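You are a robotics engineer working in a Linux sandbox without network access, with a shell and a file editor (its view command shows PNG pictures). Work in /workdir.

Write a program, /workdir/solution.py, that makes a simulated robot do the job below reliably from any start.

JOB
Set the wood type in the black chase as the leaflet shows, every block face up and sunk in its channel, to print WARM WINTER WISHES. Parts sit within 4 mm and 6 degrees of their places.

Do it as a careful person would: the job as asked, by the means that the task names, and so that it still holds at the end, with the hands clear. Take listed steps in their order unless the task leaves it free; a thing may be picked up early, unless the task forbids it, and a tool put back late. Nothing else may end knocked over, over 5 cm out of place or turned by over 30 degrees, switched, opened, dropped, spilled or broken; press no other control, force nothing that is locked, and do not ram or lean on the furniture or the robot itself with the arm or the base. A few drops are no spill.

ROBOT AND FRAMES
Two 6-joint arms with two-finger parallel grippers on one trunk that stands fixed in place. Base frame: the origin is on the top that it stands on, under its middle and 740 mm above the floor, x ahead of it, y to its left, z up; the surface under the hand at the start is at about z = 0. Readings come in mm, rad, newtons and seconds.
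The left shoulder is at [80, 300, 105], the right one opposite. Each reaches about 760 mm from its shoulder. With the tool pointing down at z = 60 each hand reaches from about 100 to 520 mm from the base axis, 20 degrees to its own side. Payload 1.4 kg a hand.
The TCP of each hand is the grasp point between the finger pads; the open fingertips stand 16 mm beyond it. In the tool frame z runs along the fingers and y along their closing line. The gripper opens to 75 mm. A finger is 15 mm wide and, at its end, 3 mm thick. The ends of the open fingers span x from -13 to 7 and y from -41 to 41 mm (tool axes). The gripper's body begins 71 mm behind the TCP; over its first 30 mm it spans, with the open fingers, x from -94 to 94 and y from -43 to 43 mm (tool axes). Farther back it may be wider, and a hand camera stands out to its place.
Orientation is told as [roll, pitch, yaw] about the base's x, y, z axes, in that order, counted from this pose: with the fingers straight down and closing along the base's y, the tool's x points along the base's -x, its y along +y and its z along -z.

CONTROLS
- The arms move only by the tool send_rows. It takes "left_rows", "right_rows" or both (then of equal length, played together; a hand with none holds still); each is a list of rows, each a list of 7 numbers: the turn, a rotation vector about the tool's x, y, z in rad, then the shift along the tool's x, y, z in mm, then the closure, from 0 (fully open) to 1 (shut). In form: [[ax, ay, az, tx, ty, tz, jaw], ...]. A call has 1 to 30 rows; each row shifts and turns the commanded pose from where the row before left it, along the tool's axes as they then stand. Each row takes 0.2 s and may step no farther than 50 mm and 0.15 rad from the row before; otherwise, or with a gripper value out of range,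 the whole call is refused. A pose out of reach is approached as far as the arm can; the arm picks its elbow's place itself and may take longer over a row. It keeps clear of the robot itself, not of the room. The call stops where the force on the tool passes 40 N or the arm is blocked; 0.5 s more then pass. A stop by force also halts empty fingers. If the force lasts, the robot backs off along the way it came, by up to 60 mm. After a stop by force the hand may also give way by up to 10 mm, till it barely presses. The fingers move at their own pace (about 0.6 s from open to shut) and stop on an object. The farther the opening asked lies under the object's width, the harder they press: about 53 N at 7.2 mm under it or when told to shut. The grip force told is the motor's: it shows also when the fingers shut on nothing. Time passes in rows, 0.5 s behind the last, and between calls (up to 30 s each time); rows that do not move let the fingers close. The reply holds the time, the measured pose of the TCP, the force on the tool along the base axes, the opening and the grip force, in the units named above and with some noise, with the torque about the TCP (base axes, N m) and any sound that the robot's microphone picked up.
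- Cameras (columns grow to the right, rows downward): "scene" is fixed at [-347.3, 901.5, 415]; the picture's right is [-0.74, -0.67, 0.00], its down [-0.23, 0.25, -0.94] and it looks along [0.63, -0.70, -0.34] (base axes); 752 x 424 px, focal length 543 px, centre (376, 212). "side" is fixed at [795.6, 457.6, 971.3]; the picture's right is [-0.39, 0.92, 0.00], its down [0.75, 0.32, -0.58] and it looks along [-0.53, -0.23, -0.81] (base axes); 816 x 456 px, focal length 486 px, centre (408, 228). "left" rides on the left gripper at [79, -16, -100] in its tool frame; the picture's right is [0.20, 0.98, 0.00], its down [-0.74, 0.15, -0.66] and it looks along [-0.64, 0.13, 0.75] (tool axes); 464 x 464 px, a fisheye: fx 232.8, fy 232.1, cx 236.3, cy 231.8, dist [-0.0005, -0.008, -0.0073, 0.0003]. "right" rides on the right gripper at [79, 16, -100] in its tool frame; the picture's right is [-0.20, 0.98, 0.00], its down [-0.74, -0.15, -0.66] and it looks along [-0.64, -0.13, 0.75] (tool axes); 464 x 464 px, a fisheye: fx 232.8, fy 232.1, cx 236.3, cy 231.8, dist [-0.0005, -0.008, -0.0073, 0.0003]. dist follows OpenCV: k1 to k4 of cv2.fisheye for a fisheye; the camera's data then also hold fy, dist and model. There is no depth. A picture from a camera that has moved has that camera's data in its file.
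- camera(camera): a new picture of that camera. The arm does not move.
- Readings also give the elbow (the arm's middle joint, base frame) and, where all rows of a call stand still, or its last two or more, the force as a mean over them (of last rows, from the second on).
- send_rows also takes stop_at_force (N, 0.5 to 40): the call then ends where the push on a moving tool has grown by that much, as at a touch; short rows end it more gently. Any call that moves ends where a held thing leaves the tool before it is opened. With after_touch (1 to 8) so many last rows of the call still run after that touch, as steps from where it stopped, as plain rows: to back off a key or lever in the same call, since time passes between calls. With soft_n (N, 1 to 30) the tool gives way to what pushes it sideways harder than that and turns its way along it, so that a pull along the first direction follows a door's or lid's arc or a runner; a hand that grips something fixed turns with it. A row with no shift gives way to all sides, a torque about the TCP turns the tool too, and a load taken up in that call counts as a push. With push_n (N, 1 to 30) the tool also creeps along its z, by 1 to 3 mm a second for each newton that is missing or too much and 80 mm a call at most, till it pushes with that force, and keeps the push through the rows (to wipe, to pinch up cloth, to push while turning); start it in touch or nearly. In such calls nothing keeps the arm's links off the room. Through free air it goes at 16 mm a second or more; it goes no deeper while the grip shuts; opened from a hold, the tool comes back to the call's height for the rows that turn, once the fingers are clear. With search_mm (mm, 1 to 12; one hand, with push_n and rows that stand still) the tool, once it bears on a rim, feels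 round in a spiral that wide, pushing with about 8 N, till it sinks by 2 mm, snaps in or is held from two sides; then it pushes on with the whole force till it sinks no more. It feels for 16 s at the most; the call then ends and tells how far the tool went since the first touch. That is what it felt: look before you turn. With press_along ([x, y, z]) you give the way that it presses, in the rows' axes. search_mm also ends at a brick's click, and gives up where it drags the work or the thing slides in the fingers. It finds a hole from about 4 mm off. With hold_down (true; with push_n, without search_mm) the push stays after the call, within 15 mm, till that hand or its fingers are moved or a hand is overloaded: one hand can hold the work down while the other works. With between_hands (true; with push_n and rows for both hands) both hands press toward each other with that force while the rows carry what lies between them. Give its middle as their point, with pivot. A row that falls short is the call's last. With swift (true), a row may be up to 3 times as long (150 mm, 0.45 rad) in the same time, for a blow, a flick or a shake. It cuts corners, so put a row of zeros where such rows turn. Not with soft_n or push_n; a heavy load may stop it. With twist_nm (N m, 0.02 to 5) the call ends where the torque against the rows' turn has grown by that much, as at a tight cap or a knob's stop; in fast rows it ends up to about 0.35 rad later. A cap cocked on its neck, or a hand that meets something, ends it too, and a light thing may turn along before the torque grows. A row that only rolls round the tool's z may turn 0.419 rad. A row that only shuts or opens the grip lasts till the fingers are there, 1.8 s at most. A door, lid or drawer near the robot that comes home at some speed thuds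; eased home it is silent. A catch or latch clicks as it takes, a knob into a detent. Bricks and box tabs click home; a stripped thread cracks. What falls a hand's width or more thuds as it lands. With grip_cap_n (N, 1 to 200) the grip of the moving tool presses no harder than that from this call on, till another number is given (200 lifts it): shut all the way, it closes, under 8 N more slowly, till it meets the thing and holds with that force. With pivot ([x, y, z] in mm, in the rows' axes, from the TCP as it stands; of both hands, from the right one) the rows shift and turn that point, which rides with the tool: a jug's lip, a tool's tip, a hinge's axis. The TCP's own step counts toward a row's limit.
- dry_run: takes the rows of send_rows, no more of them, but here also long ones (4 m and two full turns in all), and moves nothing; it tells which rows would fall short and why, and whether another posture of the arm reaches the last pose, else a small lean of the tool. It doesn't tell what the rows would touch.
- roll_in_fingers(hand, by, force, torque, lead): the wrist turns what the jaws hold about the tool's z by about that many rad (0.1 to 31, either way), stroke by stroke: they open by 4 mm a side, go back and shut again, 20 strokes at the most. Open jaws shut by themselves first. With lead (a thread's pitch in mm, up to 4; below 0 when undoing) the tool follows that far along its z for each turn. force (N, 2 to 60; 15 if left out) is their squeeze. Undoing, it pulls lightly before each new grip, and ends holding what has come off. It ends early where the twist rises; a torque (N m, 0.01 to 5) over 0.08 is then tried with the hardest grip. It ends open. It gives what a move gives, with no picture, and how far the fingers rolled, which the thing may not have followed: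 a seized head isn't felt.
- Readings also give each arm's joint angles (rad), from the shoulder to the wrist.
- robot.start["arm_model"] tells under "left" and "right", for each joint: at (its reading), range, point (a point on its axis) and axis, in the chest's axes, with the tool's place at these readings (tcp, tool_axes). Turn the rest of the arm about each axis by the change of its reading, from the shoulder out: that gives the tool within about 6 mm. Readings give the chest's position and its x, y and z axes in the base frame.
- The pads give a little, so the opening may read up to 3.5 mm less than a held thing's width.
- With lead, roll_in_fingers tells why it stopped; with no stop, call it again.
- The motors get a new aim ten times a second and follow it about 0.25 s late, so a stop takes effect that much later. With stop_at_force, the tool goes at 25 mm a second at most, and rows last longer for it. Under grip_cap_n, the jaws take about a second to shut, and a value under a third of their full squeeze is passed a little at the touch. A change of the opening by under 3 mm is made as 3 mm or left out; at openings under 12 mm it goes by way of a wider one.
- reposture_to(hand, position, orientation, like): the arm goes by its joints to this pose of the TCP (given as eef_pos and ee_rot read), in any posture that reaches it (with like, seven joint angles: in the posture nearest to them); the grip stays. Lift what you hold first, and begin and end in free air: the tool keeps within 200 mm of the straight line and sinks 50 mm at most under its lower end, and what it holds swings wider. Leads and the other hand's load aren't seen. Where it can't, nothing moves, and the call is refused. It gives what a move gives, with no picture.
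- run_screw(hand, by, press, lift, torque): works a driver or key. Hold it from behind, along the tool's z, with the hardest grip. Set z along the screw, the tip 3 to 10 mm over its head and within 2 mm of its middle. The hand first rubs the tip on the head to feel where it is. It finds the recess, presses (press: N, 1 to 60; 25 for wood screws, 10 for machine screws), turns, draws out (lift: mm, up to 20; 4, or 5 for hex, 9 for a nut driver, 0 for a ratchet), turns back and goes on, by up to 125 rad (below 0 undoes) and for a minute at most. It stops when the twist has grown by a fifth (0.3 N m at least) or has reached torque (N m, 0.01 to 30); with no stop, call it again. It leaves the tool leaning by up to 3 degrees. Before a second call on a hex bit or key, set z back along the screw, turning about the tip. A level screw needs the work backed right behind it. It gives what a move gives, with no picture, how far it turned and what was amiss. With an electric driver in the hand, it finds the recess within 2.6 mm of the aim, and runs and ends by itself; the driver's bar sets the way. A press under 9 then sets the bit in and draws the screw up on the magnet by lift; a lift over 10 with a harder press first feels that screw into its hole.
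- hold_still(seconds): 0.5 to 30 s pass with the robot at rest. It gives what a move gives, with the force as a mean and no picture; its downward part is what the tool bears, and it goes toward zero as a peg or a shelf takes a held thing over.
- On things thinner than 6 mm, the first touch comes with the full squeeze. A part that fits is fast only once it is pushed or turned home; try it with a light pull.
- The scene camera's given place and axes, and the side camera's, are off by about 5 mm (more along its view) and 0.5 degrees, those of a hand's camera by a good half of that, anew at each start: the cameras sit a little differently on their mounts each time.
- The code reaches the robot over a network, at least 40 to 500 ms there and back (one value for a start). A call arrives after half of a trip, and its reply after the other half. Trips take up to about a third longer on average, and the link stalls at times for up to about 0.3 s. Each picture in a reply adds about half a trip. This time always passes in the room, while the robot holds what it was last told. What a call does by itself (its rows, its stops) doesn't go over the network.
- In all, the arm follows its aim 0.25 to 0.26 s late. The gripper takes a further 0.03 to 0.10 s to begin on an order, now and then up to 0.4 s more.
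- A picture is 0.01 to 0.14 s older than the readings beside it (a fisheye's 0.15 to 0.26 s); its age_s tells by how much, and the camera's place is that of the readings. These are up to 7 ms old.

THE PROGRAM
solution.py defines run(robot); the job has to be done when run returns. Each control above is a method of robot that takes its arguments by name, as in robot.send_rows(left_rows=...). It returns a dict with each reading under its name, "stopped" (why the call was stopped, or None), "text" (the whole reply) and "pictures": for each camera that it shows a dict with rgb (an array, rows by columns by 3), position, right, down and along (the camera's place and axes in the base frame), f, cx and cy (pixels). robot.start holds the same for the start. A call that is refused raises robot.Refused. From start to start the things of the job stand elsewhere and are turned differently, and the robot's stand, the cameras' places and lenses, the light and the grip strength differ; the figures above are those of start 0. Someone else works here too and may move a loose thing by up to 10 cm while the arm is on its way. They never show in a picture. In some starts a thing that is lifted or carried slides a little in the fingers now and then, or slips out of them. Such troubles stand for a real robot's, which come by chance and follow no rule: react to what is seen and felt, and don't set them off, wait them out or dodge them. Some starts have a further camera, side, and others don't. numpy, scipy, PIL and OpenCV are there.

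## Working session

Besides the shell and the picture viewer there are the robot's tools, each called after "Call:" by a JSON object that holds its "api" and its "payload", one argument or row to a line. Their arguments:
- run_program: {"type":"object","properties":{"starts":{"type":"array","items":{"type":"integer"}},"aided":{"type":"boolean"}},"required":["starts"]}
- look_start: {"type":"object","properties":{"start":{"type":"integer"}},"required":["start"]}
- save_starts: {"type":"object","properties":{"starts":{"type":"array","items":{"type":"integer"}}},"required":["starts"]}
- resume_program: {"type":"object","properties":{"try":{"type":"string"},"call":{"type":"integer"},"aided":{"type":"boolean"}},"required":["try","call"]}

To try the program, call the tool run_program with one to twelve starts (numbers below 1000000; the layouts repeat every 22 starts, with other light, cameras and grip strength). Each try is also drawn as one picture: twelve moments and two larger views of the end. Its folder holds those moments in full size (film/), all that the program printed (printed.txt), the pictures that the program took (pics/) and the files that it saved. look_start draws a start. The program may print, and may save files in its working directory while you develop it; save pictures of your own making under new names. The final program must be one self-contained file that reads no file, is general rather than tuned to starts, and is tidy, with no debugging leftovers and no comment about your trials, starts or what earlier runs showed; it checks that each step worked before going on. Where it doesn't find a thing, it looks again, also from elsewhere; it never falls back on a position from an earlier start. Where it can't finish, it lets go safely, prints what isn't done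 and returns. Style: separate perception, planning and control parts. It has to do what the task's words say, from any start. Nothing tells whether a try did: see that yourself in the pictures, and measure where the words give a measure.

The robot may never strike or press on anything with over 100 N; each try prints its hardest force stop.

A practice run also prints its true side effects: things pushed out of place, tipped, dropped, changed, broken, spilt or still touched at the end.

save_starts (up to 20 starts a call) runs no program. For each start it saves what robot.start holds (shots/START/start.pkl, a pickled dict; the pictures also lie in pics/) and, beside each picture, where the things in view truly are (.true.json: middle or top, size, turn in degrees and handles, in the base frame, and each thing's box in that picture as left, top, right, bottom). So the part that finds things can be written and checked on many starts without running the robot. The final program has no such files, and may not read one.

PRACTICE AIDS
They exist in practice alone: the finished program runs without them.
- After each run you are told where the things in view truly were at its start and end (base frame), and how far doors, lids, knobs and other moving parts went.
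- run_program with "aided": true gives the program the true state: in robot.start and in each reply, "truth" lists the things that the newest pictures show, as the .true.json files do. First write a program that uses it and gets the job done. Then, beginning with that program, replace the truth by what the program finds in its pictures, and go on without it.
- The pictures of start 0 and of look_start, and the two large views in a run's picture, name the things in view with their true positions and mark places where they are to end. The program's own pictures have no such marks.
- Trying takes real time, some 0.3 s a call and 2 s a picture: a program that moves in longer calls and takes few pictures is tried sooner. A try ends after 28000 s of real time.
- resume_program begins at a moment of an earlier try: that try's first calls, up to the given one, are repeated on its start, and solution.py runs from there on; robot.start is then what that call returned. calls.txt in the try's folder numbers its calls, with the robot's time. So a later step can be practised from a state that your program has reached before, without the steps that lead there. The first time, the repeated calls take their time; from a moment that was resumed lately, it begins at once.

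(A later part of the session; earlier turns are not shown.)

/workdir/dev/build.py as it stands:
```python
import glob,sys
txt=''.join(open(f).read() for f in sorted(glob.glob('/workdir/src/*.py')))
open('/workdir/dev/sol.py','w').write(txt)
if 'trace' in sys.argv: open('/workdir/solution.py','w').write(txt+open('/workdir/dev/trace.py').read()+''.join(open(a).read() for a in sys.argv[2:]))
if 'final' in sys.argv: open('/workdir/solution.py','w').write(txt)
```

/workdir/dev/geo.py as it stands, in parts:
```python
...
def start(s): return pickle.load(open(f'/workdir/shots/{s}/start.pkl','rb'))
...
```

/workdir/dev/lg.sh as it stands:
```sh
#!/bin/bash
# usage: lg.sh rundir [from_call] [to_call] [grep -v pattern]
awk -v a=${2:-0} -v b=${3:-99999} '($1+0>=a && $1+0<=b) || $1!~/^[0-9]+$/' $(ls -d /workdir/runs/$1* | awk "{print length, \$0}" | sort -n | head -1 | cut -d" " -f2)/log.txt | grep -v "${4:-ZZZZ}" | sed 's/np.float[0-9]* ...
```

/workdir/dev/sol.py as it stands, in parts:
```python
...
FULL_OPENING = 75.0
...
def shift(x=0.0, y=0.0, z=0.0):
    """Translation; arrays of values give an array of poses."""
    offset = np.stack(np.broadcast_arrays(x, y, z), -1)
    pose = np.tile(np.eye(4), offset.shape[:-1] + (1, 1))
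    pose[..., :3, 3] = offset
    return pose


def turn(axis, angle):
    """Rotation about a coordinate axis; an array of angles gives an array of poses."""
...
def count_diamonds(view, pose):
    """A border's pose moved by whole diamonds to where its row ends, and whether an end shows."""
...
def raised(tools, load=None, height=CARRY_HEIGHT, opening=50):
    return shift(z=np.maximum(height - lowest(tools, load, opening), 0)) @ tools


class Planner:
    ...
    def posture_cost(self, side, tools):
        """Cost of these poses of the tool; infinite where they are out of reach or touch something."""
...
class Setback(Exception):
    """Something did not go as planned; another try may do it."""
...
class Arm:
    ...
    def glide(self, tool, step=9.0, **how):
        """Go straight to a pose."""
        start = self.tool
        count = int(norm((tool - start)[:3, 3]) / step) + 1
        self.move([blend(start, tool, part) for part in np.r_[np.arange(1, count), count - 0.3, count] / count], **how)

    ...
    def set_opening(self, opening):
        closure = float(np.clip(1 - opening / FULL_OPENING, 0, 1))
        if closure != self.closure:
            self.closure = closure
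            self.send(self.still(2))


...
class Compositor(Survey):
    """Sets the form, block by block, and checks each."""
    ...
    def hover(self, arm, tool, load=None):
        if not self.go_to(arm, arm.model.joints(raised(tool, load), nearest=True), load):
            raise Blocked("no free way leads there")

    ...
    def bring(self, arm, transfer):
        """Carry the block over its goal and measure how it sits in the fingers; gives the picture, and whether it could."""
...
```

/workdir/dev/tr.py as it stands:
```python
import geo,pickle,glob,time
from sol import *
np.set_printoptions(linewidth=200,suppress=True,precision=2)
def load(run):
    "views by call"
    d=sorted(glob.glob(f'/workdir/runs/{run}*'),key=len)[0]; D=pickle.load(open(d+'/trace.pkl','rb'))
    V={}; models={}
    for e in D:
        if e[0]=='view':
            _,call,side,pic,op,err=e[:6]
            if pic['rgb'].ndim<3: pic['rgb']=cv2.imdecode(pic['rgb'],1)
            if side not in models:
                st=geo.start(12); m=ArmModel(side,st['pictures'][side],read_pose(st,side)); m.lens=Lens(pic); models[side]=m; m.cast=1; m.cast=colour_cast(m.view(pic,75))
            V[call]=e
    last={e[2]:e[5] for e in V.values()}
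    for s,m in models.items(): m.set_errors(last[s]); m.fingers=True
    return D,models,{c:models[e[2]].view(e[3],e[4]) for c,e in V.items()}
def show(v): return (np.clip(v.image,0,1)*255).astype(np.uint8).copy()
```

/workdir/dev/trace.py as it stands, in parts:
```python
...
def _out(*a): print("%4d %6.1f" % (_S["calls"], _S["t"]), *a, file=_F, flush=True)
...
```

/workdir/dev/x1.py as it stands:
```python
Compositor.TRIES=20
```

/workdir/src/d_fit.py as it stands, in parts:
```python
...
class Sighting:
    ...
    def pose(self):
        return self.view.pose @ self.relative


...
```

```bash
cd /workdir/dev; W=200 ./lg.sh 027_start59 140 215 "TEXT\|open\|study\|calib\|block " ; echo; W=260 ./lg.sh 027_start75 322 362 "TEXT\|open\|study\|calib\|block "
```

```text
 141 211.3 mv l 3 [122. -62. 46.] err [-0.6 -1. -0.2] [-1 -3 5 -8 0 -6] F [0.9, 0.4, 1.5] w 35.4 
 143 212.9 mv l 4 [122. -61. 27.] err [-0.5 -0.1 -0.1] [-1 2 -3 3 0 -4] F [-0.1, 0.0, 1.5] w 35.4 
 146 215.9 mv l 6 [123. -59. 63.] err [ 0.7 2.3 -3.7] [ 3 0 16 -8 -1 1] F [0.1, 0.3, -2.2] w 15.9 
 148 219.3 mv l 12 [225. 222. 67.] err [1.6 2. 0.4] [7 0 0 0 8 5] F [4.7, -4.3, 0.8] w 15.9 
 149 219.3 sight = ((0.106), (0.82), '(-17.5 -0.1 -0.5 | 0.0 0.4 -0.1)')
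 149 219.3 sight = ((0.101), (0.82), '(-17.4 0.5 -0.3 | 3.8 0.3 -0.1)')
 149 219.3 held = True (-16.2 0.1 1.1 | 0.0 0.4 -0.1) nominal (-16.1 0.1 1.4 | 0.0 0.4 -0.1)
 149 219.3 chase ((0.0), (0.73), '(0.5 0.3 0.7 | -0.1 -0.1 0.2)')
 151 221.4 mv l 3 [220. 242. 63.] err [-0.7 0.4 0.3] [ 3 -1 -2 5 -4 0] F [2.6, -0.2, 0.6] w 15.9 
 152 222.8 mv l 3 [220. 242. 47.] err [-0.9 0.5 -1.8] [ 3 5 3 -1 -5 2] F [-0.1, 0.0, 1.7] w 15.9 T
 153 227.6 mv l 20 [226. 236. 42.] err [2.6 4.9 8.8] [ 7 -19 -19 33 25 8] F [-5.0, 1.5, 7.9] w 15.9 T
 155 229.9 mv l 4 [224. 235. 66.] err [-1.8 -1.3 -1.3] [ 8 2 1 1 -21 5] F [-0.4, -0.4, -1.9] w 15.9 T
 157 231.7 mv l 4 [224. 236. 66.] err [0.5 0.6 0.3] [ 4 0 -1 0 0 0] F [3.2, -0.9, 0.4] w 15.9 
 158 231.7 sight = ((0.11), (0.76), '(-18.1 -0.2 -0.8 | 0.0 0.8 0.0)')
 158 231.7 sight = ((0.108), (0.76), '(-17.9 0.5 -0.6 | 3.8 0.6 0.0)')
 158 231.7 held = True (-16.8 0.0 0.6 | 0.0 0.8 0.0) nominal (-32.9 0.1 2.1 | 0.1 1.2 -0.1)
 158 231.7 chase ((0.03), (0.72), '(-1.0 -0.4 0.6 | 0.0 0.1 -0.0)')
 160 234.2 mv l 3 [226. 258. 61.] err [ 1.7 0.3 -2.3] [ 3 10 1 -9 2 3] F [-2.1, 0.7, 1.7] w 15.9 
 162 235.9 mv l 1 [224. 258. 64.] err [ 0.4 -0.5 0.6] [ 0 1 -4 2 -1 -1] F [1.8, -0.1, -2.6] w 15.9 T
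 163 237.3 mv l 3 [225. 257. 50.] err [ 1.5 -0.8 0.2] [-5 4 -5 -1 4 0] F [0.5, 1.3, 1.8] w 15.9 T
 164 242.1 mv l 20 [222. 250. 39.] err [0. 2.5 5.2] [ -1 -4 -16 27 14 -2] F [2.7, -1.1, 3.4] w 15.9 T
 166 244.6 mv l 5 [222. 251. 67.] err [-0.3 1.3 -0.3] [3 0 2 2 2 2] F [-0.2, -1.0, -3.1] w 15.9 T
 168 246.4 mv l 4 [222. 253. 65.] err [ 0. 0.7 -0.2] [-1 4 -1 1 5 -7] F [1.5, -3.5, 0.8] w 15.9 
 169 246.4 sight = ((0.106), (0.83), '(15.6 -0.2 -2.2 | 0.0 -2.6 -0.1)')
 169 246.4 sight = ((0.105), (0.83), '(15.9 0.4 -1.9 | 3.7 -3.0 -0.0)')
 169 246.4 held = True (14.4 -0.4 -3.7 | 0.0 -2.6 -0.1) nominal (-18.6 -0.3 -1.9 | 0.1 -1.4 -0.1)
 169 246.4 chase ((0.0), (0.61), '(1.0 0.6 1.0 | -0.1 0.0 0.1)')
 171 248.6 mv l 3 [219. 246. 65.] err [-0.6 0.9 -0.2] [ 7 1 -1 4 -5 2] F [1.9, -1.1, 1.9] w 15.9 
 172 250.0 mv l 3 [219. 246. 52.] err [-0.3 0.7 -0.5] [ 3 6 -2 3 0 -1] F [0.5, 0.9, 1.4] w 15.9 T
 173 254.7 mv l 20 [223. 238. 36.] err [0.3 3.5 0.6] [ 0 -3 2 4 18 -1] F [-2.9, -1.2, 3.1] w 15.9 T
 174 255.7 mv l 1 [224. 239. 37.] err [0.8 0.6 1.7] [ 0 -6 -3 4 5 2] F [2.9, -4.9, 2.1] w 15.9 T
 176 258.4 mv l 5 [224. 240. 57.] err [-0. 0.6 0.1] [ 4 -4 2 -1 -1 2] F [0.5, -1.0, -2.8] w 29.0 T
 178 259.8 chase ((0.03), (0.68), '(-0.1 0.0 0.6 | -0.1 0.1 -0.0)')
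 178 259.8 sight = ((0.14), (0.97), '(19.0 -0.3 6.2 | 0.4 -3.0 -0.2)')
 178 259.8 sight = ((0.109), (0.97), '(19.7 0.3 6.8 | 4.1 -4.3 -0.1)')
 180 263.2 mv l 6 [250. 151. 89.] err [-0.3 1.7 -0.6] [ 1 -2 3 2 4 4] F [-1.3, 2.9, -2.0] w 75.1 
 181 263.2 chase ((0.01), (0.68), '(0.4 -2.0 0.2 | -0.1 -0.2 -0.2)')
 181 263.2 sight = ((0.113), (0.98), '(-0.1 -0.1 0.0 | -0.2 0.1 0.0)')
 181 263.2 sight = ((0.116), (0.98), '(-0.3 -0.8 -0.7 | -3.3 0.5 -0.1)')
 182 265.4 mv l 3 [248. 152. 101.] err [-2. 0.4 -0.7] [-5 -2 4 3 2 -8] F [1.2, 0.2, -3.4] w 75.1 T
 183 266.2 anchor left [ 4. 8. 13. -12. -6. 3.]
 183 266.2 PLAN near border ('left', 'set', (0.0), '(223.2 239.4 22.0 | 3.8 -4.2 91.2)', '->', '(223.9 219.2 15.2 | 0.0 0.0 -88.8)', 'grip', '(1.0 0.0 15.0 | 180.0 0.0 180.0)')
 185 273.2 mv l 27 [224. 240. 59.] err [-0.6 0.6 0.5] [ 3 -3 0 4 0 0] F [3.6, -0.8, 1.0] w 75.1 
 186 273.2 sight = ((0.127), (0.97), '(2.7 1.7 0.2 | 0.2 -0.3 0.2)')
 186 273.2 sight = ((0.139), (0.97), '(2.8 1.3 0.1 | -1.8 -0.4 0.1)')
 189 276.5 mv l 2 [224. 240. 56.] err [-0.1 -0.9 -0.3] [ -9 -1 1 -1 3 -10] F [0.0, 1.3, 1.7] w 35.1 
 190 278.1 mv l 4 [222. 241. 38.] err [-0.5 -1. 0.8] [-4 1 -4 6 -2 -4] F [-0.5, -1.4, 1.1] w 35.1 T
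 193 281.0 mv l 6 [223. 241. 74.] err [-0.7 1.2 -1.3] [ 7 1 5 -1 -1 5] F [-2.0, -1.6, -4.6] w 15.9 
 196 288.5 mv l 29 [223. 219. 66.] err [-0.4 -1.2 -1.3] [-3 -1 5 -7 -4 -3] F [2.2, -1.6, 0.8] w 15.9 
 197 288.5 sight = ((0.12), (0.86), '(-0.5 0.3 0.3 | -0.0 0.1 -0.3)')
 197 288.5 sight = ((0.109), (0.86), '(-0.5 -0.4 0.4 | -4.4 0.1 -0.3)')
 197 288.5 held = True (-0.4 0.4 0.1 | -0.0 0.1 -0.3) nominal (1.2 0.4 -0.9 | -0.0 0.1 -0.3)
 197 288.5 chase ((0.0), (0.72), '(-0.7 -0.2 0.3 | -0.1 -0.0 -0.0)')
 199 290.9 mv l 3 [219. 225. 61.] err [-0.9 -0.2 -1.8] [-1 13 -1 1 -4 -5] F [2.1, -0.6, 1.7] w 15.9 
 201 292.6 mv l 1 [220. 224. 64.] err [-0.6 -1.6 -0.3] [-8 3 -1 -2 0 -6] F [1.7, -2.2, 0.9] w 15.9 T
 202 294.0 mv l 3 [220. 225. 48.] err [-0.2 -0.8 -1.9] [-2 5 4 -7 -2 -1] F [-1.1, -0.6, 1.0] w 15.9 T
 203 298.8 mv l 20 [224. 218. 33.] err [ 1. 3.5 -1.3] [ 2 0 9 -6 18 0] F [-4.2, 1.5, -1.5] w 15.9 T
 204 299.7 mv l 1 [224. 220. 36.] err [1.2 0.2 1.1] [-3 3 -5 3 9 -2] F [-3.3, -0.3, -4.7] w 15.9 T
 206 302.5 mv l 5 [224. 220. 56.] err [-0.6 0.2 -0.1] [-2 -7 5 -3 1 0] F [-0.2, -0.5, -2.5] w 29.0 T
 208 303.8 chase ((0.02), (0.69), '(0.1 1.2 0.1 | -0.1 0.1 0.2)')
 208 303.8 sight = ((0.121), (0.97), '(0.6 0.3 -0.3 | -0.1 -0.1 -0.2)')
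 208 303.8 sight = ((0.125), (0.97), '(0.6 0.7 -0.2 | 2.3 -0.1 -0.2)')
 208 303.8 SET near border (-1.3 0.0 0.0 | 0.0 0.0 0.0)
 208 303.8 PLAN * of *WARM* ('left', 'set', (0.0), '(280.1 -10.1 11.5 | 0.0 0.0 176.0)', '->', '(383.2 139.0 15.2 | 0.0 0.0 91.4)', 'grip', '(-1.0 0.0 15.0 | 180.0 0.0 0.0)')
 210 309.5 mv l 15 [279. -12. 57.] err [-1.8 -1.7 0.9] [-4 0 -3 2 -5 2] F [-3.3, 5.2, -1.4] w 75.1 
 211 309.5 sight * ((0.134), (1.0), '(0.4 1.3 -0.9 | -0.2 1.1 0.3)')
 211 309.5 sight * ((0.139), (1.0), '(-0.1 -0.0 -0.1 | -0.2 0.2 0.2)')
 214 313.4 mv l 3 [280. -12. 44.] err [-0.3 -1. 0.4] [-2 -3 3 -6 0 2] F [0.8, -1.5, 0.7] w 51.9 

 323 491.7 mv r 5 [ 392. -167. 55.] err [ 0.2 0.7 -1.7] [ 2 6 -1 -1 -2 0] F [0.8, 0.2, -2.4] w 45.9 T
 324 493.1 PLAN W of WINTER ('right', 'set', (3.9), '(108.0 -22.2 11.5 | 0.0 0.0 124.7)', '->', '(334.5 -254.8 15.2 | 0.0 0.0 -90.9)', 'grip', '(-0.7 0.0 15.9 | 180.0 8.6 180.0)')
 326 497.3 mv r 12 [109. -22. 59.] err [0.9 1.1 1.7] [ 0 5 -12 9 -4 0] F [0.7, 3.1, 0.9] w 74.7 
 327 497.3 sight W ((0.116), (1.0), '(1.0 -1.1 0.5 | -1.4 -1.3 -1.2)')
 327 497.3 sight W ((0.117), (1.0), '(0.2 -0.1 -0.2 | -0.3 -0.2 -0.2)')
 330 501.0 mv r 3 [112. -23. 47.] err [1.5 0.8 0.6] [-3 2 -5 2 -2 -4] F [-0.4, 0.0, 1.6] w 51.8 
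 331 501.0 DRY right hand would fall short: row 2, 3 (row 2: the arm would meet the robot's body; short by 3.0 mm and 0.0 rad; no clear posture reaches the last pose from here; it does with the tool turned by [-0.262, 0.052, 0.035] rad
 331 501.0 SETBACK <run_path>.Blocked: the right arm would come too near the robot itself
 332 503.4 mv r 7 [114. -22. 96.] err [ 1.8 0.5 -1.3] [-5 5 0 -3 1 -8] F [-1.2, 1.1, -3.4] w 51.8 T
 333 504.2 anchor right [ 2. 13. 7. -11. -8. 3.]
 334 505.5 PLAN W of WINTER ('right', 'set', (3.7), '(108.4 -20.7 12.0 | 0.0 0.0 123.5)', '->', '(334.5 -254.8 15.2 | 0.0 0.0 -90.9)', 'grip', '(1.0 0.0 15.0 | 180.0 0.0 180.0)')
 336 508.2 mv r 5 [109. -21. 58.] err [ 1.4 -1.6 2.2] [-11 -11 4 3 10 -8] F [0.6, -1.5, 0.9] w 74.7 
 337 508.2 sight W ((0.113), (1.0), '(-1.1 0.1 -0.7 | -1.2 -1.4 0.9)')
 337 508.2 sight W ((0.113), (1.0), '(0.2 -0.1 -0.3 | -0.5 -0.4 -0.0)')
 340 511.9 mv r 3 [110. -21. 53.] err [ 1.6 -0.1 8. ] [-11 -17 -15 23 11 -12] F [0.7, 0.5, 1.8] w 51.8 
 342 513.6 STOP None time_s: 513.6 left_eef_pos: [206.9, 266.1, 83.6] left_ee_rot: [0.002, 0.007, -0.988] left_force: [-0.7, -0.6, -0.4] left_ft_torque: [0.01, 0.02, 0.0] left_gripper_width: 75.0 left_gripper_force: 0.1 left_joint angles: [0.396, -0.323, 0.0, 
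 342 513.6 SETBACK <run_path>.Setback: the right arm stopped short: out of reach
 343 515.7 mv r 6 [111. -22. 91.] err [ 1.1 -1.1 -5.6] [-2 10 12 -9 -1 -9] F [0.0, 1.0, -3.2] w 51.8 T
 344 516.5 anchor right [ 1. 17. 9. -7. 1. 1.]
 345 517.8 PLAN W of WINTER ('right', 'regrip', (3.8), '(109.0 -21.6 11.2 | 0.0 0.0 124.3)', '->', '(410.0 -363.7 11.5 | 0.0 0.0 15.0)', 'grip', '(0.0 -1.0 15.0 | 180.0 0.0 90.0)')
 347 524.0 mv r 18 [110. -22. 54.] err [ 0.3 -0.9 -1.7] [ 1 2 4 -2 -6 4] F [-0.5, -3.5, -0.4] w 74.7 
 348 524.0 sight W ((0.107), (1.0), '(0.7 2.2 2.8 | -1.7 -2.9 0.8)')
 348 524.0 sight W ((0.108), (1.0), '(0.1 -0.1 0.0 | -0.3 -0.3 0.0)')
 351 527.6 mv r 2 [108. -22. 46.] err [ 0.8 -0.6 -1.5] [-2 6 0 0 -1 -3] F [-0.1, 0.9, 2.2] w 61.7 
 353 529.2 mv r 3 [108. -22. 28.] err [ 0.2 -0.8 -1.4] [-2 4 2 -1 1 1] F [0.3, -0.2, 1.9] w 61.7 
 356 532.9 mv r 6 [108. -24. 63.] err [ 0.8 -1.2 -2.2] [-5 2 8 -6 3 -5] F [0.0, 0.1, -4.0] w 43.4 
 358 537.9 mv r 19 [ 409. -364. 63.] err [-1.2 0.5 -2.1] [ 3 3 4 0 -7 5] F [-4.4, 2.0, -1.7] w 43.4 
 359 537.9 sight W ((0.184), (0.97), '(-0.3 1.2 0.6 | -1.3 -0.0 -0.1)')
 359 537.9 sight W ((0.17), (0.98), '(-0.2 0.1 -0.3 | -3.1 -1.4 0.6)')
 359 537.9 sight W ((0.17), (0.98), '(0.2 0.1 0.1 | -1.1 -0.5 0.0)')
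 359 537.9 sight W ((0.171), (0.97), '(0.1 0.2 0.3 | 0.4 -0.6 0.4)')
 359 537.9 held W True (-0.4 0.9 0.1 | -1.3 -0.0 -0.1) nominal (-0.4 0.2 1.8 | -1.3 -0.0 -0.1)
 361 541.7 mv r 5 [ 409. -366. 28.] err [-1.8 -0.7 -0.1] [-3 -2 4 1 -1 -7] F [1.5, 0.3, 3.2] w 43.4 
 362 542.9 mv r 2 [ 409. -364. 27.] err [-1.3 1. 3.3] [ 3 -7 -4 12 -1 -4] F [-0.6, 0.3, 4.3] w 43.4 T
```

```bash
cd /workdir/dev; cat > b6.py <<'E'
from tr import *
D,M,V=load('027_start59'); print({s:m.cast for s,m in M.items()})
for e in D:
    if e[0]=='block' and e[2]=='=' and e[3] is not None and e[1] in V and 120<e[1]<200:
        v=V[e[1]]; pose=v.pose@e[3]; p2,ok=count_diamonds(v,pose); print(e[1],(inv(pose)@p2)[0,3].round(),ok,(inv(e[6])@e[3])[0,3].round())
E
python3 b6.py; cat ../src/g_stray.py
```

```text
{'right': array([1., 1., 1.]), 'left': array([1.11, 0.96, 0.93])}
127 0.0 True 1.0
127 0.0 True 1.0
138 0.0 True -0.0
149 17.0 True -17.0
149 17.0 True -17.0
158 34.0 True -18.0
158 34.0 True -18.0
169 17.0 True 16.0
169 17.0 True 16.0
178 0.0 True 19.0
178 0.0 True 20.0
181 0.0 True -0.0
181 0.0 True -0.0
186 0.0 True 3.0
186 0.0 True 3.0
197 0.0 True -1.0
197 -0.0 True -1.0

# ---- Fallen blocks: find what the known things do not explain, and fit a box to that in several pictures ----

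TABLE, STEEL, IRON, MARK, RAIL, RAIL_SIDE, WOOD_TOP, WOOD_SIDE, PALE, INK, ANYTHING = range(11)

# How these look beside the table: log brightness, yellowness and redness, each from and to.
LOOKS = np.float32([
    [(-0.35, 0.15), (-0.05, 0.1), (-0.05, 0.05)], [(-1.3, 0.55), (-0.05, 0.12), (-0.05, 0.05)],
    [(-2.0, -0.25), (-0.05, 0.12), (-0.05, 0.05)], [(-0.7, 0.2), (0.5, 1.3), (0.2, 0.7)],
    [(-0.3, 0.12), (0.52, 0.75), (-0.1, 0.0)], [(-2.0, -0.7), (0.3, 0.9), (-0.1, 0.05)],
    [(0.15, 0.7), (0.42, 0.7), (-0.1, 0.0)], [(-1.0, -0.15), (0.48, 0.8), (-0.12, 0.0)],
    [(0.05, 0.6), (0.22, 0.42), (-0.1, 0.0)], [(-2.2, -0.25), (-0.3, 0.25), (-0.5, 0.05)],
    [(-9, 9), (-9, 9), (-9, 9)]])
LOOK_AXES = np.float32([[1 / 3, 1, 0.5], [1 / 3, 0, -1], [1 / 3, -1, 0.5]])
LOOK_SPREAD = np.float32([0.25, 0.22, 0.15])
PLAIN_LIGHT = {TABLE: 0.0, RAIL: -0.03, PALE: 0.33}

QUARTER_TURNS = np.array([to_pose(np.r_[0, 0, 0, vector]) for vector in Rotation.create_group("O").as_rotvec()]).round()


def box_between(frame, *spans):
    low, high = np.transpose(spans)
    return frame @ shift(*(low + high) / 2), (high - low) / 2


def chase_solids(chase):
    """The parts of the chase: look, pose and half sizes."""
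    (length, breadth), (inner, end), depth = CHASE_OUTSIDE, CHASE_INSIDE, (-CHASE_TOP, 0)
    parts = [(MARK, RED_MARK[:2], (-RED_MARK[2], RED_MARK[2]), (-1, 0.2)),
             (STEEL, (-inner, inner), (-end, end), (-CHASE_TOP, -CHANNEL_DEPTH))]
    for sign in (1, -1):
        parts += [(IRON, sorted((sign * inner, sign * length)), (-breadth, breadth), depth)]
        parts += [(RAIL, sorted((sign * low, sign * high)), (-end, end), depth) for low, high in RAILS]
        parts += [(IRON, (-inner, inner), sorted((sign * end, sign * breadth)), depth)]
        parts += [(IRON, (x - RAILS[0][0], x + RAILS[0][0]), sorted((sign * half, sign * end)), depth)
                  for step in STEPS for x, half, _ in step if half < end]
    return [(look, *box_between(chase, *spans)) for look, *spans in parts]


def cast_rays(view, solids):
    """Per pixel, the distance and the look of what it should show. The look of a solid may be a block's sort."""
    eye, rays = view.pose[:3, 3], view.lens.rays @ view.pose[:3, :3].T
    distance, looks = np.full(rays.shape[:2], 600.0), np.full(rays.shape[:2], ANYTHING)
    for look, pose, half in solids:
        toward = pose[:3, 3] - eye
        hit = rays @ toward > (np.sqrt(toward @ toward - half @ half) if norm(toward) > norm(half) else -np.inf)
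        origin, directions = -toward @ pose[:3, :3], rays[hit] @ pose[:3, :3]
        enter, leave = box_crossing(origin, directions, -half, half)
        nearest = (0 < enter) & (enter < np.minimum(leave, distance[hit]))
        points = (origin + directions * enter[:, None])[nearest]
        hit[hit], top = nearest, points[:, Z] > half[Z] - 0.01
        distance[hit] = enter[nearest]
        if isinstance(look, Sort):
            looks[hit] = np.where(top, np.where(look.inked(points), INK, PALE), WOOD_SIDE)
        else:
            looks[hit] = np.where(top | (look != RAIL), look, RAIL_SIDE)
    return distance, looks


def look_costs(colours, looks):
    """Per look, from 0 to 1, how unlike it the colours are."""
    return np.array([(((colours - np.clip(colours, *limits.T)) / LOOK_SPREAD) ** 2).sum(-1) for limits in looks]).clip(0, 1)


class Evidence:
    """How much better than the known things a stray block explains the pixels of a picture.

    The gains are for plain wood that faces up, aslant and sideways, then likewise for a shoulder and for ink.
    """

    def __init__(self, view, solids):
        self.view = view
        distance, looks = cast_rays(view, solids)
        self.distance = cv2.dilate(np.float32(distance), np.ones((3, 3)))
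        colours = np.log(blur(view.image, 0.5) + 0.03) @ LOOK_AXES
        table = (looks == TABLE) & (view.clear > 0)
        colours -= np.median(colours[table if table.sum() > 500 else view.clear > 0], axis=0)
        light, weight = 0, 0
        for look, plain in PLAIN_LIGHT.items():
            fits = (looks == look) & (np.abs(colours[..., 1] - LOOKS[look, 1].mean()) < 0.15)
            fits = cv2.erode(fits * view.clear, np.ones((3, 3)))
            light, weight = light + fits * np.clip(colours[..., 0] - plain, -0.6, 0.3), weight + fits
        colours[..., 0] -= blur(light, 18) / (blur(weight, 18) + 0.02)
        costs, shaded = (look_costs(colours, LOOKS - np.float32([(darker, 0), (0, 0), (0, 0)])) for darker in (0, 0.5))
        costs[INK] = np.minimum(costs[INK], costs[MARK])
        away = np.array([cv2.distanceTransform(np.uint8(looks != look), cv2.DIST_L2, 3) for look in range(len(LOOKS))])
        surprise = (np.minimum(costs, shaded + 0.35) + 0.4 * np.maximum(away - 1, 0)).min(0).clip(0, 1)
        up, side, ink = np.minimum(costs[WOOD_TOP], costs[PALE] + 0.3), costs[WOOD_SIDE], costs[INK]
        plain = np.array([up, np.min([up, side, costs[RAIL]], 0) + 0.12, side])
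        bare = np.minimum(plain, costs[PALE])
        costs = [*plain, *np.minimum(bare, ink + 0.4), *np.minimum(ink, bare + 0.4)]
        self.gains = np.array([blur(np.float32((surprise - cost) * view.clear * (looks != ANYTHING)), 0.8) for cost in costs])

    def lookup(self, points, kinds):
        """The gains at these points, each of its kind; 0 where they are hidden."""
        pixels = self.view.pixels(points)
        shown = norm(points - self.view.pose[:3, 3], axis=-1) < sample(self.distance, pixels) + 4
        pixels[..., 1] += kinds * self.view.lens.size[1]
        return sample(self.gains.reshape(-1, self.view.lens.size[0]), pixels) * shown


def stray_seeds(evidence, points):
    """The few of these points at which all pictures show something unexplained."""
    scores = []
    for picture in evidence:
        pixels = picture.view.pixels(points)
        odd = sample(blur(np.maximum(picture.gains.max(0), 0), 5), pixels)
        scores.append(np.where(sample(picture.view.clear, pixels) > 0.99, odd, 0.12))
    score, seeds = np.exp(np.log(np.add(scores, 0.02)).mean(0)), []
    while score.max(initial=0) > 0.2 and len(seeds) < 3:
        seeds.append(points[score.argmax()])
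        score[norm((points - seeds[-1])[:, :2], axis=1) < 35] = 0
    return seeds


def stray_support(evidence, sort, poses, solids):
    """How well the pictures agree with a block at each of these poses, and how well it would lie there; 1 at best."""
    points, normals = carry(poses, sort.skin), sort.skin_normals @ np.swapaxes(poses[:, :3, :3], 1, 2)
    kinds = np.digitize(-normals[..., Z], (-0.85, -0.25)) + 3 * (sort.skin_normals[:, Z] > 0) * (1 + sort.inked(sort.skin))
    support = 0
    for picture in evidence:
        rays = picture.view.pose[:3, 3] - points
        facing = (rays * normals).sum(-1) / norm(rays, axis=-1)
        front = facing > 0
        facing[front] *= picture.lookup(points[front], kinds[front])
        support = support + (facing * front * sort.skin_shares).sum(1) * 4 / len(evidence)
    edges = carry(poses, sort.edges)
    gap = np.min([edges[..., Z]] + [box_distance(edges, pose, half) for _, pose, half in solids], 0).min(1)
    return support - 0.03 * np.maximum(np.abs(gap) - 1, 0)


def fit_stray(evidence, sort, seed, solids):
    """The support and the pose of the block of this sort that fits best about a point: many random climbs at once."""
    def supports(poses):
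        return in_batches(lambda some: stray_support(evidence, sort, some, solids), poses)

    random = np.random.default_rng(0)
    solids = [solid for solid in solids if box_distance(seed, *solid[1:]) < 2 * sort.half[X] + 15]
    turns = QUARTER_TURNS[np.abs(QUARTER_TURNS[:, X, X]) >= sort.is_border]
    scale = np.r_[sort.half[X] / 15 if sort.is_border else 1, 1, 1, 0.08, np.full(2, 1.2 / max(sort.half[X], 15))]
    steps = random.normal(size=(4000, 6)) * scale * (7, 7, 7, 3, 3, 0)
    steps[::2, 3:] = 0
    poses = shift(*seed) @ turn(Z, random.uniform(0, 2 * np.pi, 4000)) @ random.choice(turns, 4000) @ to_pose(steps)
    levels = [0] + [pose[2, 3] + half[Z] for look, pose, half in solids if look != ANYTHING]
    poses = shift(z=random.choice(np.unique(np.round(levels)), 4000) - carry(poses, sort.corners)[..., Z].min(1)) @ poses
    for spread, keep in zip(np.geomspace(4, 0.3, 24), [60] * 4 + [30] * 4 + [15] * 3 + [3] + [48] * 4 + [12] * 3 + [4] * 5):
        poses = poses[np.argsort(-supports(poses))[:keep]]
        poses = (poses[:, None] @ turns).reshape(-1, 4, 4) if keep == 3 else poses
        steps = random.normal(size=(len(poses), 20, 6)) * scale * spread * (random.random((len(poses), 20, 6)) < 0.6)
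        trials = poses[:, None] @ to_pose(steps * (np.arange(20) > 0)[:, None])
        support = supports(trials.reshape(-1, 4, 4)).reshape(len(poses), -1)
        poses = trials[np.arange(len(poses)), support.argmax(1)]
    return support.max(), come_to_rest(sort, poses[support.max(1).argmax()], levels)


def come_to_rest(sort, pose, levels):
    """A block that seems to lie nearly flat and nearly at one of these heights lies just so."""
    way_up = QUARTER_TURNS[(pose @ QUARTER_TURNS)[:, 2, Z].argmax()]
    flat = levelled(pose @ way_up, pose[2, 3]) @ inv(way_up)
    gap = min(np.subtract(levels, carry(flat, sort.corners)[:, Z].min()), key=abs)
    near = abs(gap) < 3 and norm(carry(flat, sort.corners) - carry(pose, sort.corners), axis=1).max() < 4
    return shift(z=gap) @ flat if near else pose
```

```bash
cd /workdir/dev; cat > x8.py <<'E'

# practice: topple the I into its channel
STEPS = STEPS[2:] + STEPS[:2]
_pick = Compositor.pick_up
_SAB = dict(done=False)
def _sabotage(s, arm, T):
    _pick(s, arm, T)
    b, k = s.bench, T.block
    if _SAB["done"] or not T.slot or k.sort.name != "I": return
    _SAB["done"] = True; rng = np.random.default_rng(int(abs(arm.robot.start["left_eef_pos"][2]) * 10))
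    hold = T.hold
    s.bring(arm, T); hold = T.hold
    n = 200
    poses = b.chase.pose @ shift(0, rng.uniform(5, 25), 0) @ T.slot.pose() @ turn(Z, np.pi * rng.integers(0, 2, n)) @ turn(Y, rng.uniform(.75, 1.15, n) * rng.choice((-1, 1), n))
    tools = raised(poses @ hold, T.load, 29)
    tools = tools[s.planner.posture_cost(arm.side, tools) < 3]
    if not len(tools): _out("NO DROP"); return
    s.hover(arm, tools[0], T.load)
    arm.glide(shift(z=-8) @ tools[0], touches=True)
    arm.set_opening(50); arm.set_opening(FULL_OPENING); arm.glide(shift(z=25) @ arm.tool); arm.set_opening(0)
    _out("DROPPED", k.sort.name, (arm.tool @ inv(hold))[:3, 3].round())
    raise Setback("sabotage")
Compositor.pick_up = _sabotage
_work = Compositor.work_on
def _work_on(s, slot):
    if s.bench.slots.index(slot) > 2: raise Setback("enough")
    return _work(s, slot)
Compositor.work_on = _work_on
E
python3 build.py trace x1.py x8.py
```

```text
(no output)
```

Call:
{"api": "run_program", "payload": {
  "starts": [69,41,59,34,61,70],
  "aided": true
}}

```text
start 69: the program ran to its end; ended at 980 s after 670 calls; force stops 0; side effects: none; picture: runs/028_start69/film.png
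truly, at the start (base frame, mm): diamond border block middle [408.0, 126.0, 12.0], turned -4.0 degrees; diamond border block middle [520.0, -508.0, 12.0], turned 105.0 degrees; star block middle [67.0, -443.0, 12.0], turned 20.0 degrees; letter w block middle [272.0, -385.0, 12.0], turned 116.0 degrees; letter a block middle [164.0, -376.0, 12.0], turned 120.0 degrees; letter r block middle [157.0, -120.0, 12.0], turned -126.0 degrees; letter m block middle [219.0, 67.0, 12.0], turned 127.0 degrees; star block middle [332.0, -517.0, 12.0], turned -122.0 degrees; letter w block middle [186.0, 145.0, 12.0], turned 5.0 degrees; letter i block middle [351.0, -361.0, 12.0], turned 115.0 degrees; letter n block middle [143.0, -267.0, 12.0], turned 163.0 degrees; letter t block middle [303.0, -450.0, 12.0], turned -125.0 degrees; letter e block middle [195.0, 219.0, 12.0], turned -81.0 degrees; letter r block middle [223.0, -15.0, 12.0], turned -70.0 degrees; letter w block middle [461.0, 29.0, 12.0], turned -175.0 degrees; letter i block middle [85.0, -70.0, 12.0], turned 170.0 degrees
truly, at the end (base frame, mm): diamond border block middle [408.0, 126.0, 12.0], turned -4.0 degrees; diamond border block middle [520.0, -508.0, 12.0], turned 105.0 degrees; star block middle [67.0, -443.0, 12.0], turned 20.0 degrees; letter w block middle [336.0, -249.0, 15.0], turned -90.0 degrees; letter a block middle [164.0, -376.0, 12.0], turned 120.0 degrees; letter r block middle [157.0, -120.0, 12.0], turned -126.0 degrees; letter m block middle [219.0, 67.0, 12.0], turned 127.0 degrees; star block middle [332.0, -517.0, 12.0], turned -122.0 degrees; letter w block middle [186.0, 145.0, 12.0], turned 5.0 degrees; letter i block middle [336.0, -219.0, 15.0], turned -90.0 degrees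; letter n block middle [337.0, -194.0, 15.0], turned -90.0 degrees; letter t block middle [303.0, -450.0, 12.0], turned -125.0 degrees; letter e block middle [195.0, 219.0, 12.0], turned -81.0 degrees; letter r block middle [223.0, -15.0, 12.0], turned -70.0 degrees; letter w block middle [461.0, 29.0, 12.0], turned -175.0 degrees; letter i block middle [85.0, -70.0, 12.0], turned 170.0 degrees
I of WINTER: sabotage; trying again
solution.py:2609: UserWarning: Gimbal lock detected. Setting third angle to zero since it is not possible to uniquely determine all angles.
  if after: after(r, *a, **k)
I of WINTER: the block is not in the fingers; trying again
I of WINTER: the block is not in the fingers; trying again
I of WINTER: the block is not in the fingers; trying again
I of WINTER: the block is not in the fingers; trying again
I of WINTER: the block is not in the fingers; trying again
I of WINTER: the block is not in the fingers; trying again
I of WINTER: the block is not in the fingers; trying again
I of WINTER: the block is not in the fingers; trying again
I of WINTER: the block is not in the fingers; trying again
I of WINTER: the block is not in the fingers; trying again
I of WINTER: the block is not in the fingers; trying again
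I of WINTER: the block is not in the fingers; trying again
I of WINTER: the block is not in the fingers; trying again
I of WINTER: the block is not in the fingers; trying again
I of WINTER: the block is not in the fingers; trying again
Not done: enough. Still open: T of WINTER, E of WINTER, R of WINTER, W of WISHES, I of WISHES, S of WISHES, H of WISHES, E of WISHES, S of WISHES, far border, near border, * of *WARM*, W of *WARM*, A of *WARM*, R of *WARM*, M of *WARM*, * of *WARM*.

start 41: the program ran to its end; ended at 664 s after 412 calls; force stops 0; side effects: none; picture: runs/028_start41/film.png
truly, at the start (base frame, mm): diamond border block middle [509.0, 320.0, 12.0], turned -32.0 degrees; diamond border block middle [606.0, -321.0, 12.0], turned -62.0 degrees; star block middle [156.0, -136.0, 12.0], turned -134.0 degrees; letter w block middle [311.0, -346.0, 12.0], turned -148.0 degrees; letter a block middle [274.0, -439.0, 12.0], turned 51.0 degrees; letter r block middle [435.0, 194.0, 12.0], turned -177.0 degrees; letter m block middle [221.0, 327.0, 12.0], turned 29.0 degrees; star block middle [479.0, -262.0, 12.0], turned 78.0 degrees; letter w block middle [192.0, 181.0, 12.0], turned -150.0 degrees; letter i block middle [169.0, -408.0, 12.0], turned -163.0 degrees; letter n block middle [381.0, -289.0, 12.0], turned -145.0 degrees; letter t block middle [289.0, -238.0, 12.0], turned 132.0 degrees; letter e block middle [134.0, -67.0, 12.0], turned -14.0 degrees; letter r block middle [85.0, 123.0, 12.0], turned -36.0 degrees; letter w block middle [364.0, 181.0, 12.0], turned -60.0 degrees; letter i block middle [374.0, 277.0, 12.0], turned 163.0 degrees
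truly, at the end (base frame, mm): diamond border block middle [509.0, 320.0, 12.0], turned -32.0 degrees; diamond border block middle [606.0, -321.0, 12.0], turned -62.0 degrees; star block middle [156.0, -136.0, 12.0], turned -134.0 degrees; letter w block middle [334.0, -98.0, 15.0], turned -90.0 degrees; letter a block middle [274.0, -439.0, 12.0], turned 51.0 degrees; letter r block middle [435.0, 194.0, 12.0], turned -177.0 degrees; letter m block middle [221.0, 327.0, 12.0], turned 29.0 degrees; star block middle [479.0, -262.0, 12.0], turned 78.0 degrees; letter w block middle [192.0, 181.0, 12.0], turned -150.0 degrees; letter i block middle [334.0, -67.0, 15.0], turned 90.0 degrees; letter n block middle [334.0, -42.0, 15.0], turned -90.0 degrees; letter t block middle [289.0, -238.0, 12.0], turned 132.0 degrees; letter e block middle [134.0, -67.0, 12.0], turned -14.0 degrees; letter r block middle [85.0, 123.0, 12.0], turned -36.0 degrees; letter w block middle [364.0, 181.0, 12.0], turned -60.0 degrees; letter i block middle [374.0, 277.0, 12.0], turned 163.0 degrees
I of WINTER: sabotage; trying again
solution.py:2609: UserWarning: Gimbal lock detected. Setting third angle to zero since it is not possible to uniquely determine all angles.
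  if after: after(r, *a, **k)
Not done: enough. Still open: T of WINTER, E of WINTER, R of WINTER, W of WISHES, I of WISHES, S of WISHES, H of WISHES, E of WISHES, S of WISHES, far border, near border, * of *WARM*, W of *WARM*, A of *WARM*, R of *WARM*, M of *WARM*, * of *WARM*.

start 59: the program ran to its end; ended at 296 s after 203 calls; force stops 0; side effects: none; picture: runs/028_start59/film.png
truly, at the start (base frame, mm): diamond border block middle [472.0, 538.0, 12.0], turned -120.0 degrees; diamond border block middle [431.0, -98.0, 12.0], turned -88.0 degrees; star block middle [233.0, -211.0, 12.0], turned -85.0 degrees; letter w block middle [377.0, 36.0, 12.0], turned -72.0 degrees; letter a block middle [105.0, 97.0, 12.0], turned 63.0 degrees; letter r block middle [306.0, 524.0, 12.0], turned 157.0 degrees; letter m block middle [322.0, 458.0, 12.0], turned -82.0 degrees; star block middle [287.0, -12.0, 12.0], turned 175.0 degrees; letter w block middle [266.0, 638.0, 12.0], turned -165.0 degrees; letter i block middle [219.0, -62.0, 12.0], turned 152.0 degrees; letter n block middle [293.0, 71.0, 12.0], turned -101.0 degrees; letter t block middle [201.0, 40.0, 12.0], turned 67.0 degrees; letter e block middle [217.0, 462.0, 12.0], turned -27.0 degrees; letter r block middle [137.0, 576.0, 12.0], turned 91.0 degrees; letter w block middle [324.0, 388.0, 12.0], turned 31.0 degrees; letter i block middle [153.0, 205.0, 12.0], turned -58.0 degrees
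truly, at the end (base frame, mm): diamond border block middle [472.0, 538.0, 12.0], turned -120.0 degrees; diamond border block middle [431.0, -98.0, 12.0], turned -88.0 degrees; star block middle [233.0, -211.0, 12.0], turned -85.0 degrees; letter w block middle [377.0, 36.0, 12.0], turned -72.0 degrees; letter a block middle [105.0, 97.0, 12.0], turned 63.0 degrees; letter r block middle [306.0, 524.0, 12.0], turned 157.0 degrees; letter m block middle [322.0, 458.0, 12.0], turned -82.0 degrees; star block middle [287.0, -12.0, 12.0], turned 175.0 degrees; letter w block middle [266.0, 638.0, 12.0], turned -165.0 degrees; letter i block middle [335.0, 181.0, 15.0], turned 90.0 degrees; letter n block middle [335.0, 207.0, 15.0], turned -89.0 degrees; letter t block middle [201.0, 40.0, 12.0], turned 67.0 degrees; letter e block middle [217.0, 462.0, 12.0], turned -27.0 degrees; letter r block middle [137.0, 576.0, 12.0], turned 91.0 degrees; letter w block middle [335.0, 151.0, 15.0], turned -90.0 degrees; letter i block middle [153.0, 205.0, 12.0], turned -58.0 degrees
I of WINTER: sabotage; trying again
Not done: enough. Still open: T of WINTER, E of WINTER, R of WINTER, W of WISHES, I of WISHES, S of WISHES, H of WISHES, E of WISHES, S of WISHES, far border, near border, * of *WARM*, W of *WARM*, A of *WARM*, R of *WARM*, M of *WARM*, * of *WARM*.

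start 34: the program ran to its end; ended at 1136 s after 658 calls; force stops 0; side effects: none; picture: runs/028_start34/film.png
truly, at the start (base frame, mm): diamond border block middle [438.0, 278.0, 12.0], turned -90.0 degrees; diamond border block middle [523.0, -298.0, 12.0], turned 139.0 degrees; star block middle [444.0, -405.0, 12.0], turned -120.0 degrees; letter w block middle [297.0, -332.0, 12.0], turned 1.0 degrees; letter a block middle [229.0, -202.0, 12.0], turned -134.0 degrees; letter r block middle [609.0, 291.0, 12.0], turned 86.0 degrees; letter m block middle [169.0, 40.0, 12.0], turned -86.0 degrees; star block middle [100.0, -68.0, 12.0], turned 110.0 degrees; letter w block middle [372.0, 424.0, 12.0], turned 36.0 degrees; letter i block middle [356.0, -176.0, 12.0], turned 134.0 degrees; letter n block middle [105.0, 9.0, 12.0], turned 76.0 degrees; letter t block middle [167.0, -88.0, 12.0], turned -97.0 degrees; letter e block middle [320.0, 171.0, 12.0], turned 79.0 degrees; letter r block middle [155.0, 225.0, 12.0], turned 133.0 degrees; letter w block middle [217.0, 334.0, 12.0], turned 98.0 degrees; letter i block middle [220.0, 178.0, 12.0], turned 24.0 degrees
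truly, at the end (base frame, mm): diamond border block middle [438.0, 278.0, 12.0], turned -90.0 degrees; diamond border block middle [523.0, -298.0, 12.0], turned 139.0 degrees; star block middle [444.0, -405.0, 12.0], turned -120.0 degrees; letter w block middle [297.0, -332.0, 12.0], turned 1.0 degrees; letter a block middle [229.0, -202.0, 12.0], turned -134.0 degrees; letter r block middle [609.0, 291.0, 12.0], turned 86.0 degrees; letter m block middle [169.0, 40.0, 12.0], turned -86.0 degrees; star block middle [100.0, -68.0, 12.0], turned 110.0 degrees; letter w block middle [372.0, 424.0, 12.0], turned 36.0 degrees; letter i block middle [443.0, -335.0, 8.0], turned -47.0 degrees; letter n block middle [105.0, 9.0, 12.0], turned 76.0 degrees; letter t block middle [167.0, -88.0, 12.0], turned -97.0 degrees; letter e block middle [320.0, 171.0, 12.0], turned 79.0 degrees; letter r block middle [155.0, 225.0, 12.0], turned 133.0 degrees; letter w block middle [335.0, -49.0, 15.0], turned -90.0 degrees; letter i block middle [220.0, 178.0, 12.0], turned 24.0 degrees
I of WINTER: sabotage; trying again
solution.py:2609: UserWarning: Gimbal lock detected. Setting third angle to zero since it is not possible to uniquely determine all angles.
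  if after: after(r, *a, **k)
I of WINTER: the block is not in the fingers; trying again
I of WINTER: the block is not in the fingers; trying again
I of WINTER: the block is not in the fingers; trying again
I of WINTER: the block is not in the fingers; trying again
I of WINTER: the block is not in the fingers; trying again
Not done: the I of WINTER could not be set. Still open: I of WINTER, N of WINTER, T of WINTER, E of WINTER, R of WINTER, W of WISHES, I of WISHES, S of WISHES, H of WISHES, E of WISHES, S of WISHES, far border, near border, * of *WARM*, W of *WARM*, A of *WARM*, R of *WARM*, M of *WARM*, * of *WARM*.

start 61: the program ran to its end; ended at 1072 s after 638 calls; force stops 0; side effects: none; picture: runs/028_start61/film.png
truly, at the start (base frame, mm): diamond border block middle [544.0, 314.0, 12.0], turned 159.0 degrees; diamond border block middle [466.0, -359.0, 12.0], turned -79.0 degrees; star block middle [198.0, -394.0, 12.0], turned -33.0 degrees; letter w block middle [373.0, -371.0, 12.0], turned -66.0 degrees; letter a block middle [306.0, -133.0, 12.0], turned 172.0 degrees; letter r block middle [274.0, 303.0, 12.0], turned 177.0 degrees; letter m block middle [182.0, 258.0, 12.0], turned -105.0 degrees; star block middle [120.0, -171.0, 12.0], turned -64.0 degrees; letter w block middle [394.0, 288.0, 12.0], turned 100.0 degrees; letter i block middle [246.0, -273.0, 12.0], turned 97.0 degrees; letter n block middle [149.0, -302.0, 12.0], turned -127.0 degrees; letter t block middle [324.0, -224.0, 12.0], turned -68.0 degrees; letter e block middle [86.0, 105.0, 12.0], turned 53.0 degrees; letter r block middle [148.0, 123.0, 12.0], turned -178.0 degrees; letter w block middle [366.0, 443.0, 12.0], turned -145.0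 degrees; letter i block middle [182.0, 347.0, 12.0], turned 106.0 degrees
truly, at the end (base frame, mm): diamond border block middle [544.0, 314.0, 12.0], turned 159.0 degrees; diamond border block middle [466.0, -359.0, 12.0], turned -79.0 degrees; star block middle [198.0, -394.0, 12.0], turned -33.0 degrees; letter w block middle [373.0, -371.0, 12.0], turned -66.0 degrees; letter a block middle [306.0, -133.0, 12.0], turned 172.0 degrees; letter r block middle [283.0, 371.0, 12.0], turned 179.0 degrees; letter m block middle [182.0, 258.0, 12.0], turned -105.0 degrees; star block middle [120.0, -171.0, 12.0], turned -64.0 degrees; letter w block middle [335.0, -48.0, 15.0], turned -89.0 degrees; letter i block middle [334.0, -18.0, 15.0], turned 90.0 degrees; letter n block middle [334.0, 8.0, 15.0], turned -90.0 degrees; letter t block middle [324.0, -224.0, 12.0], turned -68.0 degrees; letter e block middle [86.0, 105.0, 12.0], turned 53.0 degrees; letter r block middle [148.0, 123.0, 12.0], turned -178.0 degrees; letter w block middle [366.0, 443.0, 12.0], turned -145.0 degrees; letter i block middle [182.0, 347.0, 12.0], turned 106.0 degrees
I of WINTER: sabotage; trying again
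solution.py:2609: UserWarning: Gimbal lock detected. Setting third angle to zero since it is not possible to uniquely determine all angles.
  if after: after(r, *a, **k)
I of WINTER: the fingers did not get down beside the block; trying again
I of WINTER: the fingers did not get down beside the block; trying again
I of WINTER: the fingers did not get down beside the block; trying again
I of WINTER: the fingers did not get down beside the block; trying again
I of WINTER: the fingers did not get down beside the block; trying again
Not done: enough. Still open: T of WINTER, E of WINTER, R of WINTER, W of WISHES, I of WISHES, S of WISHES, H of WISHES, E of WISHES, S of WISHES, far border, near border, * of *WARM*, W of *WARM*, A of *WARM*, R of *WARM*, M of *WARM*, * of *WARM*.

start 70: the program ran to its end; ended at 1931 s after 1012 calls; force stops 0; side effects: none; picture: runs/028_start70/film.png
truly, at the start (base frame, mm): diamond border block middle [487.0, 363.0, 12.0], turned 2.0 degrees; diamond border block middle [370.0, -323.0, 12.0], turned -18.0 degrees; star block middle [291.0, -198.0, 12.0], turned 81.0 degrees; letter w block middle [301.0, -405.0, 12.0], turned -108.0 degrees; letter a block middle [172.0, -188.0, 12.0], turned 17.0 degrees; letter r block middle [441.0, 273.0, 12.0], turned -83.0 degrees; letter m block middle [280.0, 456.0, 12.0], turned 30.0 degrees; star block middle [441.0, -186.0, 12.0], turned -62.0 degrees; letter w block middle [374.0, 448.0, 12.0], turned -107.0 degrees; letter i block middle [539.0, -223.0, 12.0], turned -130.0 degrees; letter n block middle [374.0, -224.0, 12.0], turned 61.0 degrees; letter t block middle [159.0, -280.0, 12.0], turned -29.0 degrees; letter e block middle [440.0, 213.0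, 12.0], turned -157.0 degrees; letter r block middle [574.0, 300.0, 12.0], turned -14.0 degrees; letter w block middle [331.0, 263.0, 12.0], turned -136.0 degrees; letter i block middle [281.0, 199.0, 12.0], turned -28.0 degrees
truly, at the end (base frame, mm): diamond border block middle [487.0, 363.0, 12.0], turned 2.0 degrees; diamond border block middle [370.0, -323.0, 12.0], turned -18.0 degrees; star block middle [291.0, -198.0, 12.0], turned 81.0 degrees; letter w block middle [335.0, -48.0, 15.0], turned -90.0 degrees; letter a block middle [172.0, -188.0, 12.0], turned 17.0 degrees; letter r block middle [441.0, 273.0, 12.0], turned -83.0 degrees; letter m block middle [280.0, 456.0, 12.0], turned 30.0 degrees; star block middle [441.0, -186.0, 12.0], turned -62.0 degrees; letter w block middle [374.0, 448.0, 12.0], turned -107.0 degrees; letter i block middle [539.0, -223.0, 12.0], turned -130.0 degrees; letter n block middle [374.0, -224.0, 12.0], turned 61.0 degrees; letter t block middle [159.0, -280.0, 12.0], turned -29.0 degrees; letter e block middle [440.0, 213.0, 12.0], turned -157.0 degrees; letter r block middle [574.0, 300.0, 12.0], turned -14.0 degrees; letter w block middle [331.0, 263.0, 12.0], turned -136.0 degrees; letter i block middle [181.0, 309.0, 8.0], turned 134.0 degrees
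leads there; trying again
While clearing the hand: no free way leads there
While clearing the hand: no free way leads there
While clearing the hand: no free way leads there
While clearing the hand: no free way leads there
I of WINTER: no free way leads there; trying again
While clearing the hand: no free way leads there
While clearing the hand: no free way leads there
While clearing the hand: no free way leads there
While clearing the hand: no free way leads there
I of WINTER: no free way leads there; trying again
While clearing the hand: no free way leads there
While clearing the hand: no free way leads there
While clearing the hand: no free way leads there
While clearing the hand: no free way leads there
I of WINTER: no free way leads there; trying again
While clearing the hand: no free way leads there
While clearing the hand: no free way leads there
While clearing the hand: no free way leads there
While clearing the hand: no free way leads there
I of WINTER: no free way leads there; trying again
While clearing the hand: no free way leads there
While clearing the hand: no free way leads there
While clearing the hand: no free way leads there
While clearing the hand: no free way leads there
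I of WINTER: no free way leads there; trying again
While clearing the hand: no free way leads there
While clearing the hand: no free way leads there
While clearing the hand: no free way leads there
While clearing the hand: no free way leads there
I of WINTER: no free way leads there; trying again
While clearing the hand: no free way leads there
While clearing the hand: no free way leads there
While clearing the hand: no free way leads there
While clearing the hand: no free way leads there
I of WINTER: no free way leads there; trying again
While clearing the hand: no free way leads there
While clearing the hand: no free way leads there
While clearing the hand: no free way leads there
While clearing the hand: no free way leads there
I of WINTER: no free way leads there; trying again
While clearing the hand: no free way leads there
While clearing the hand: no free way leads there
While clearing the hand: no free way leads there
While clearing the hand: no free way leads there
Not done: the I of WINTER could not be set. Still open: I of WINTER, N of WINTER, T of WINTER, E of WINTER, R of WINTER, W of WISHES, I of WISHES, S of WISHES, H of WISHES, E of WISHES, S of WISHES, far border, near border, * of *WARM*, W of *WARM*, A of *WARM*, R of *WARM*, M of *WARM*, * of *WARM*.
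```

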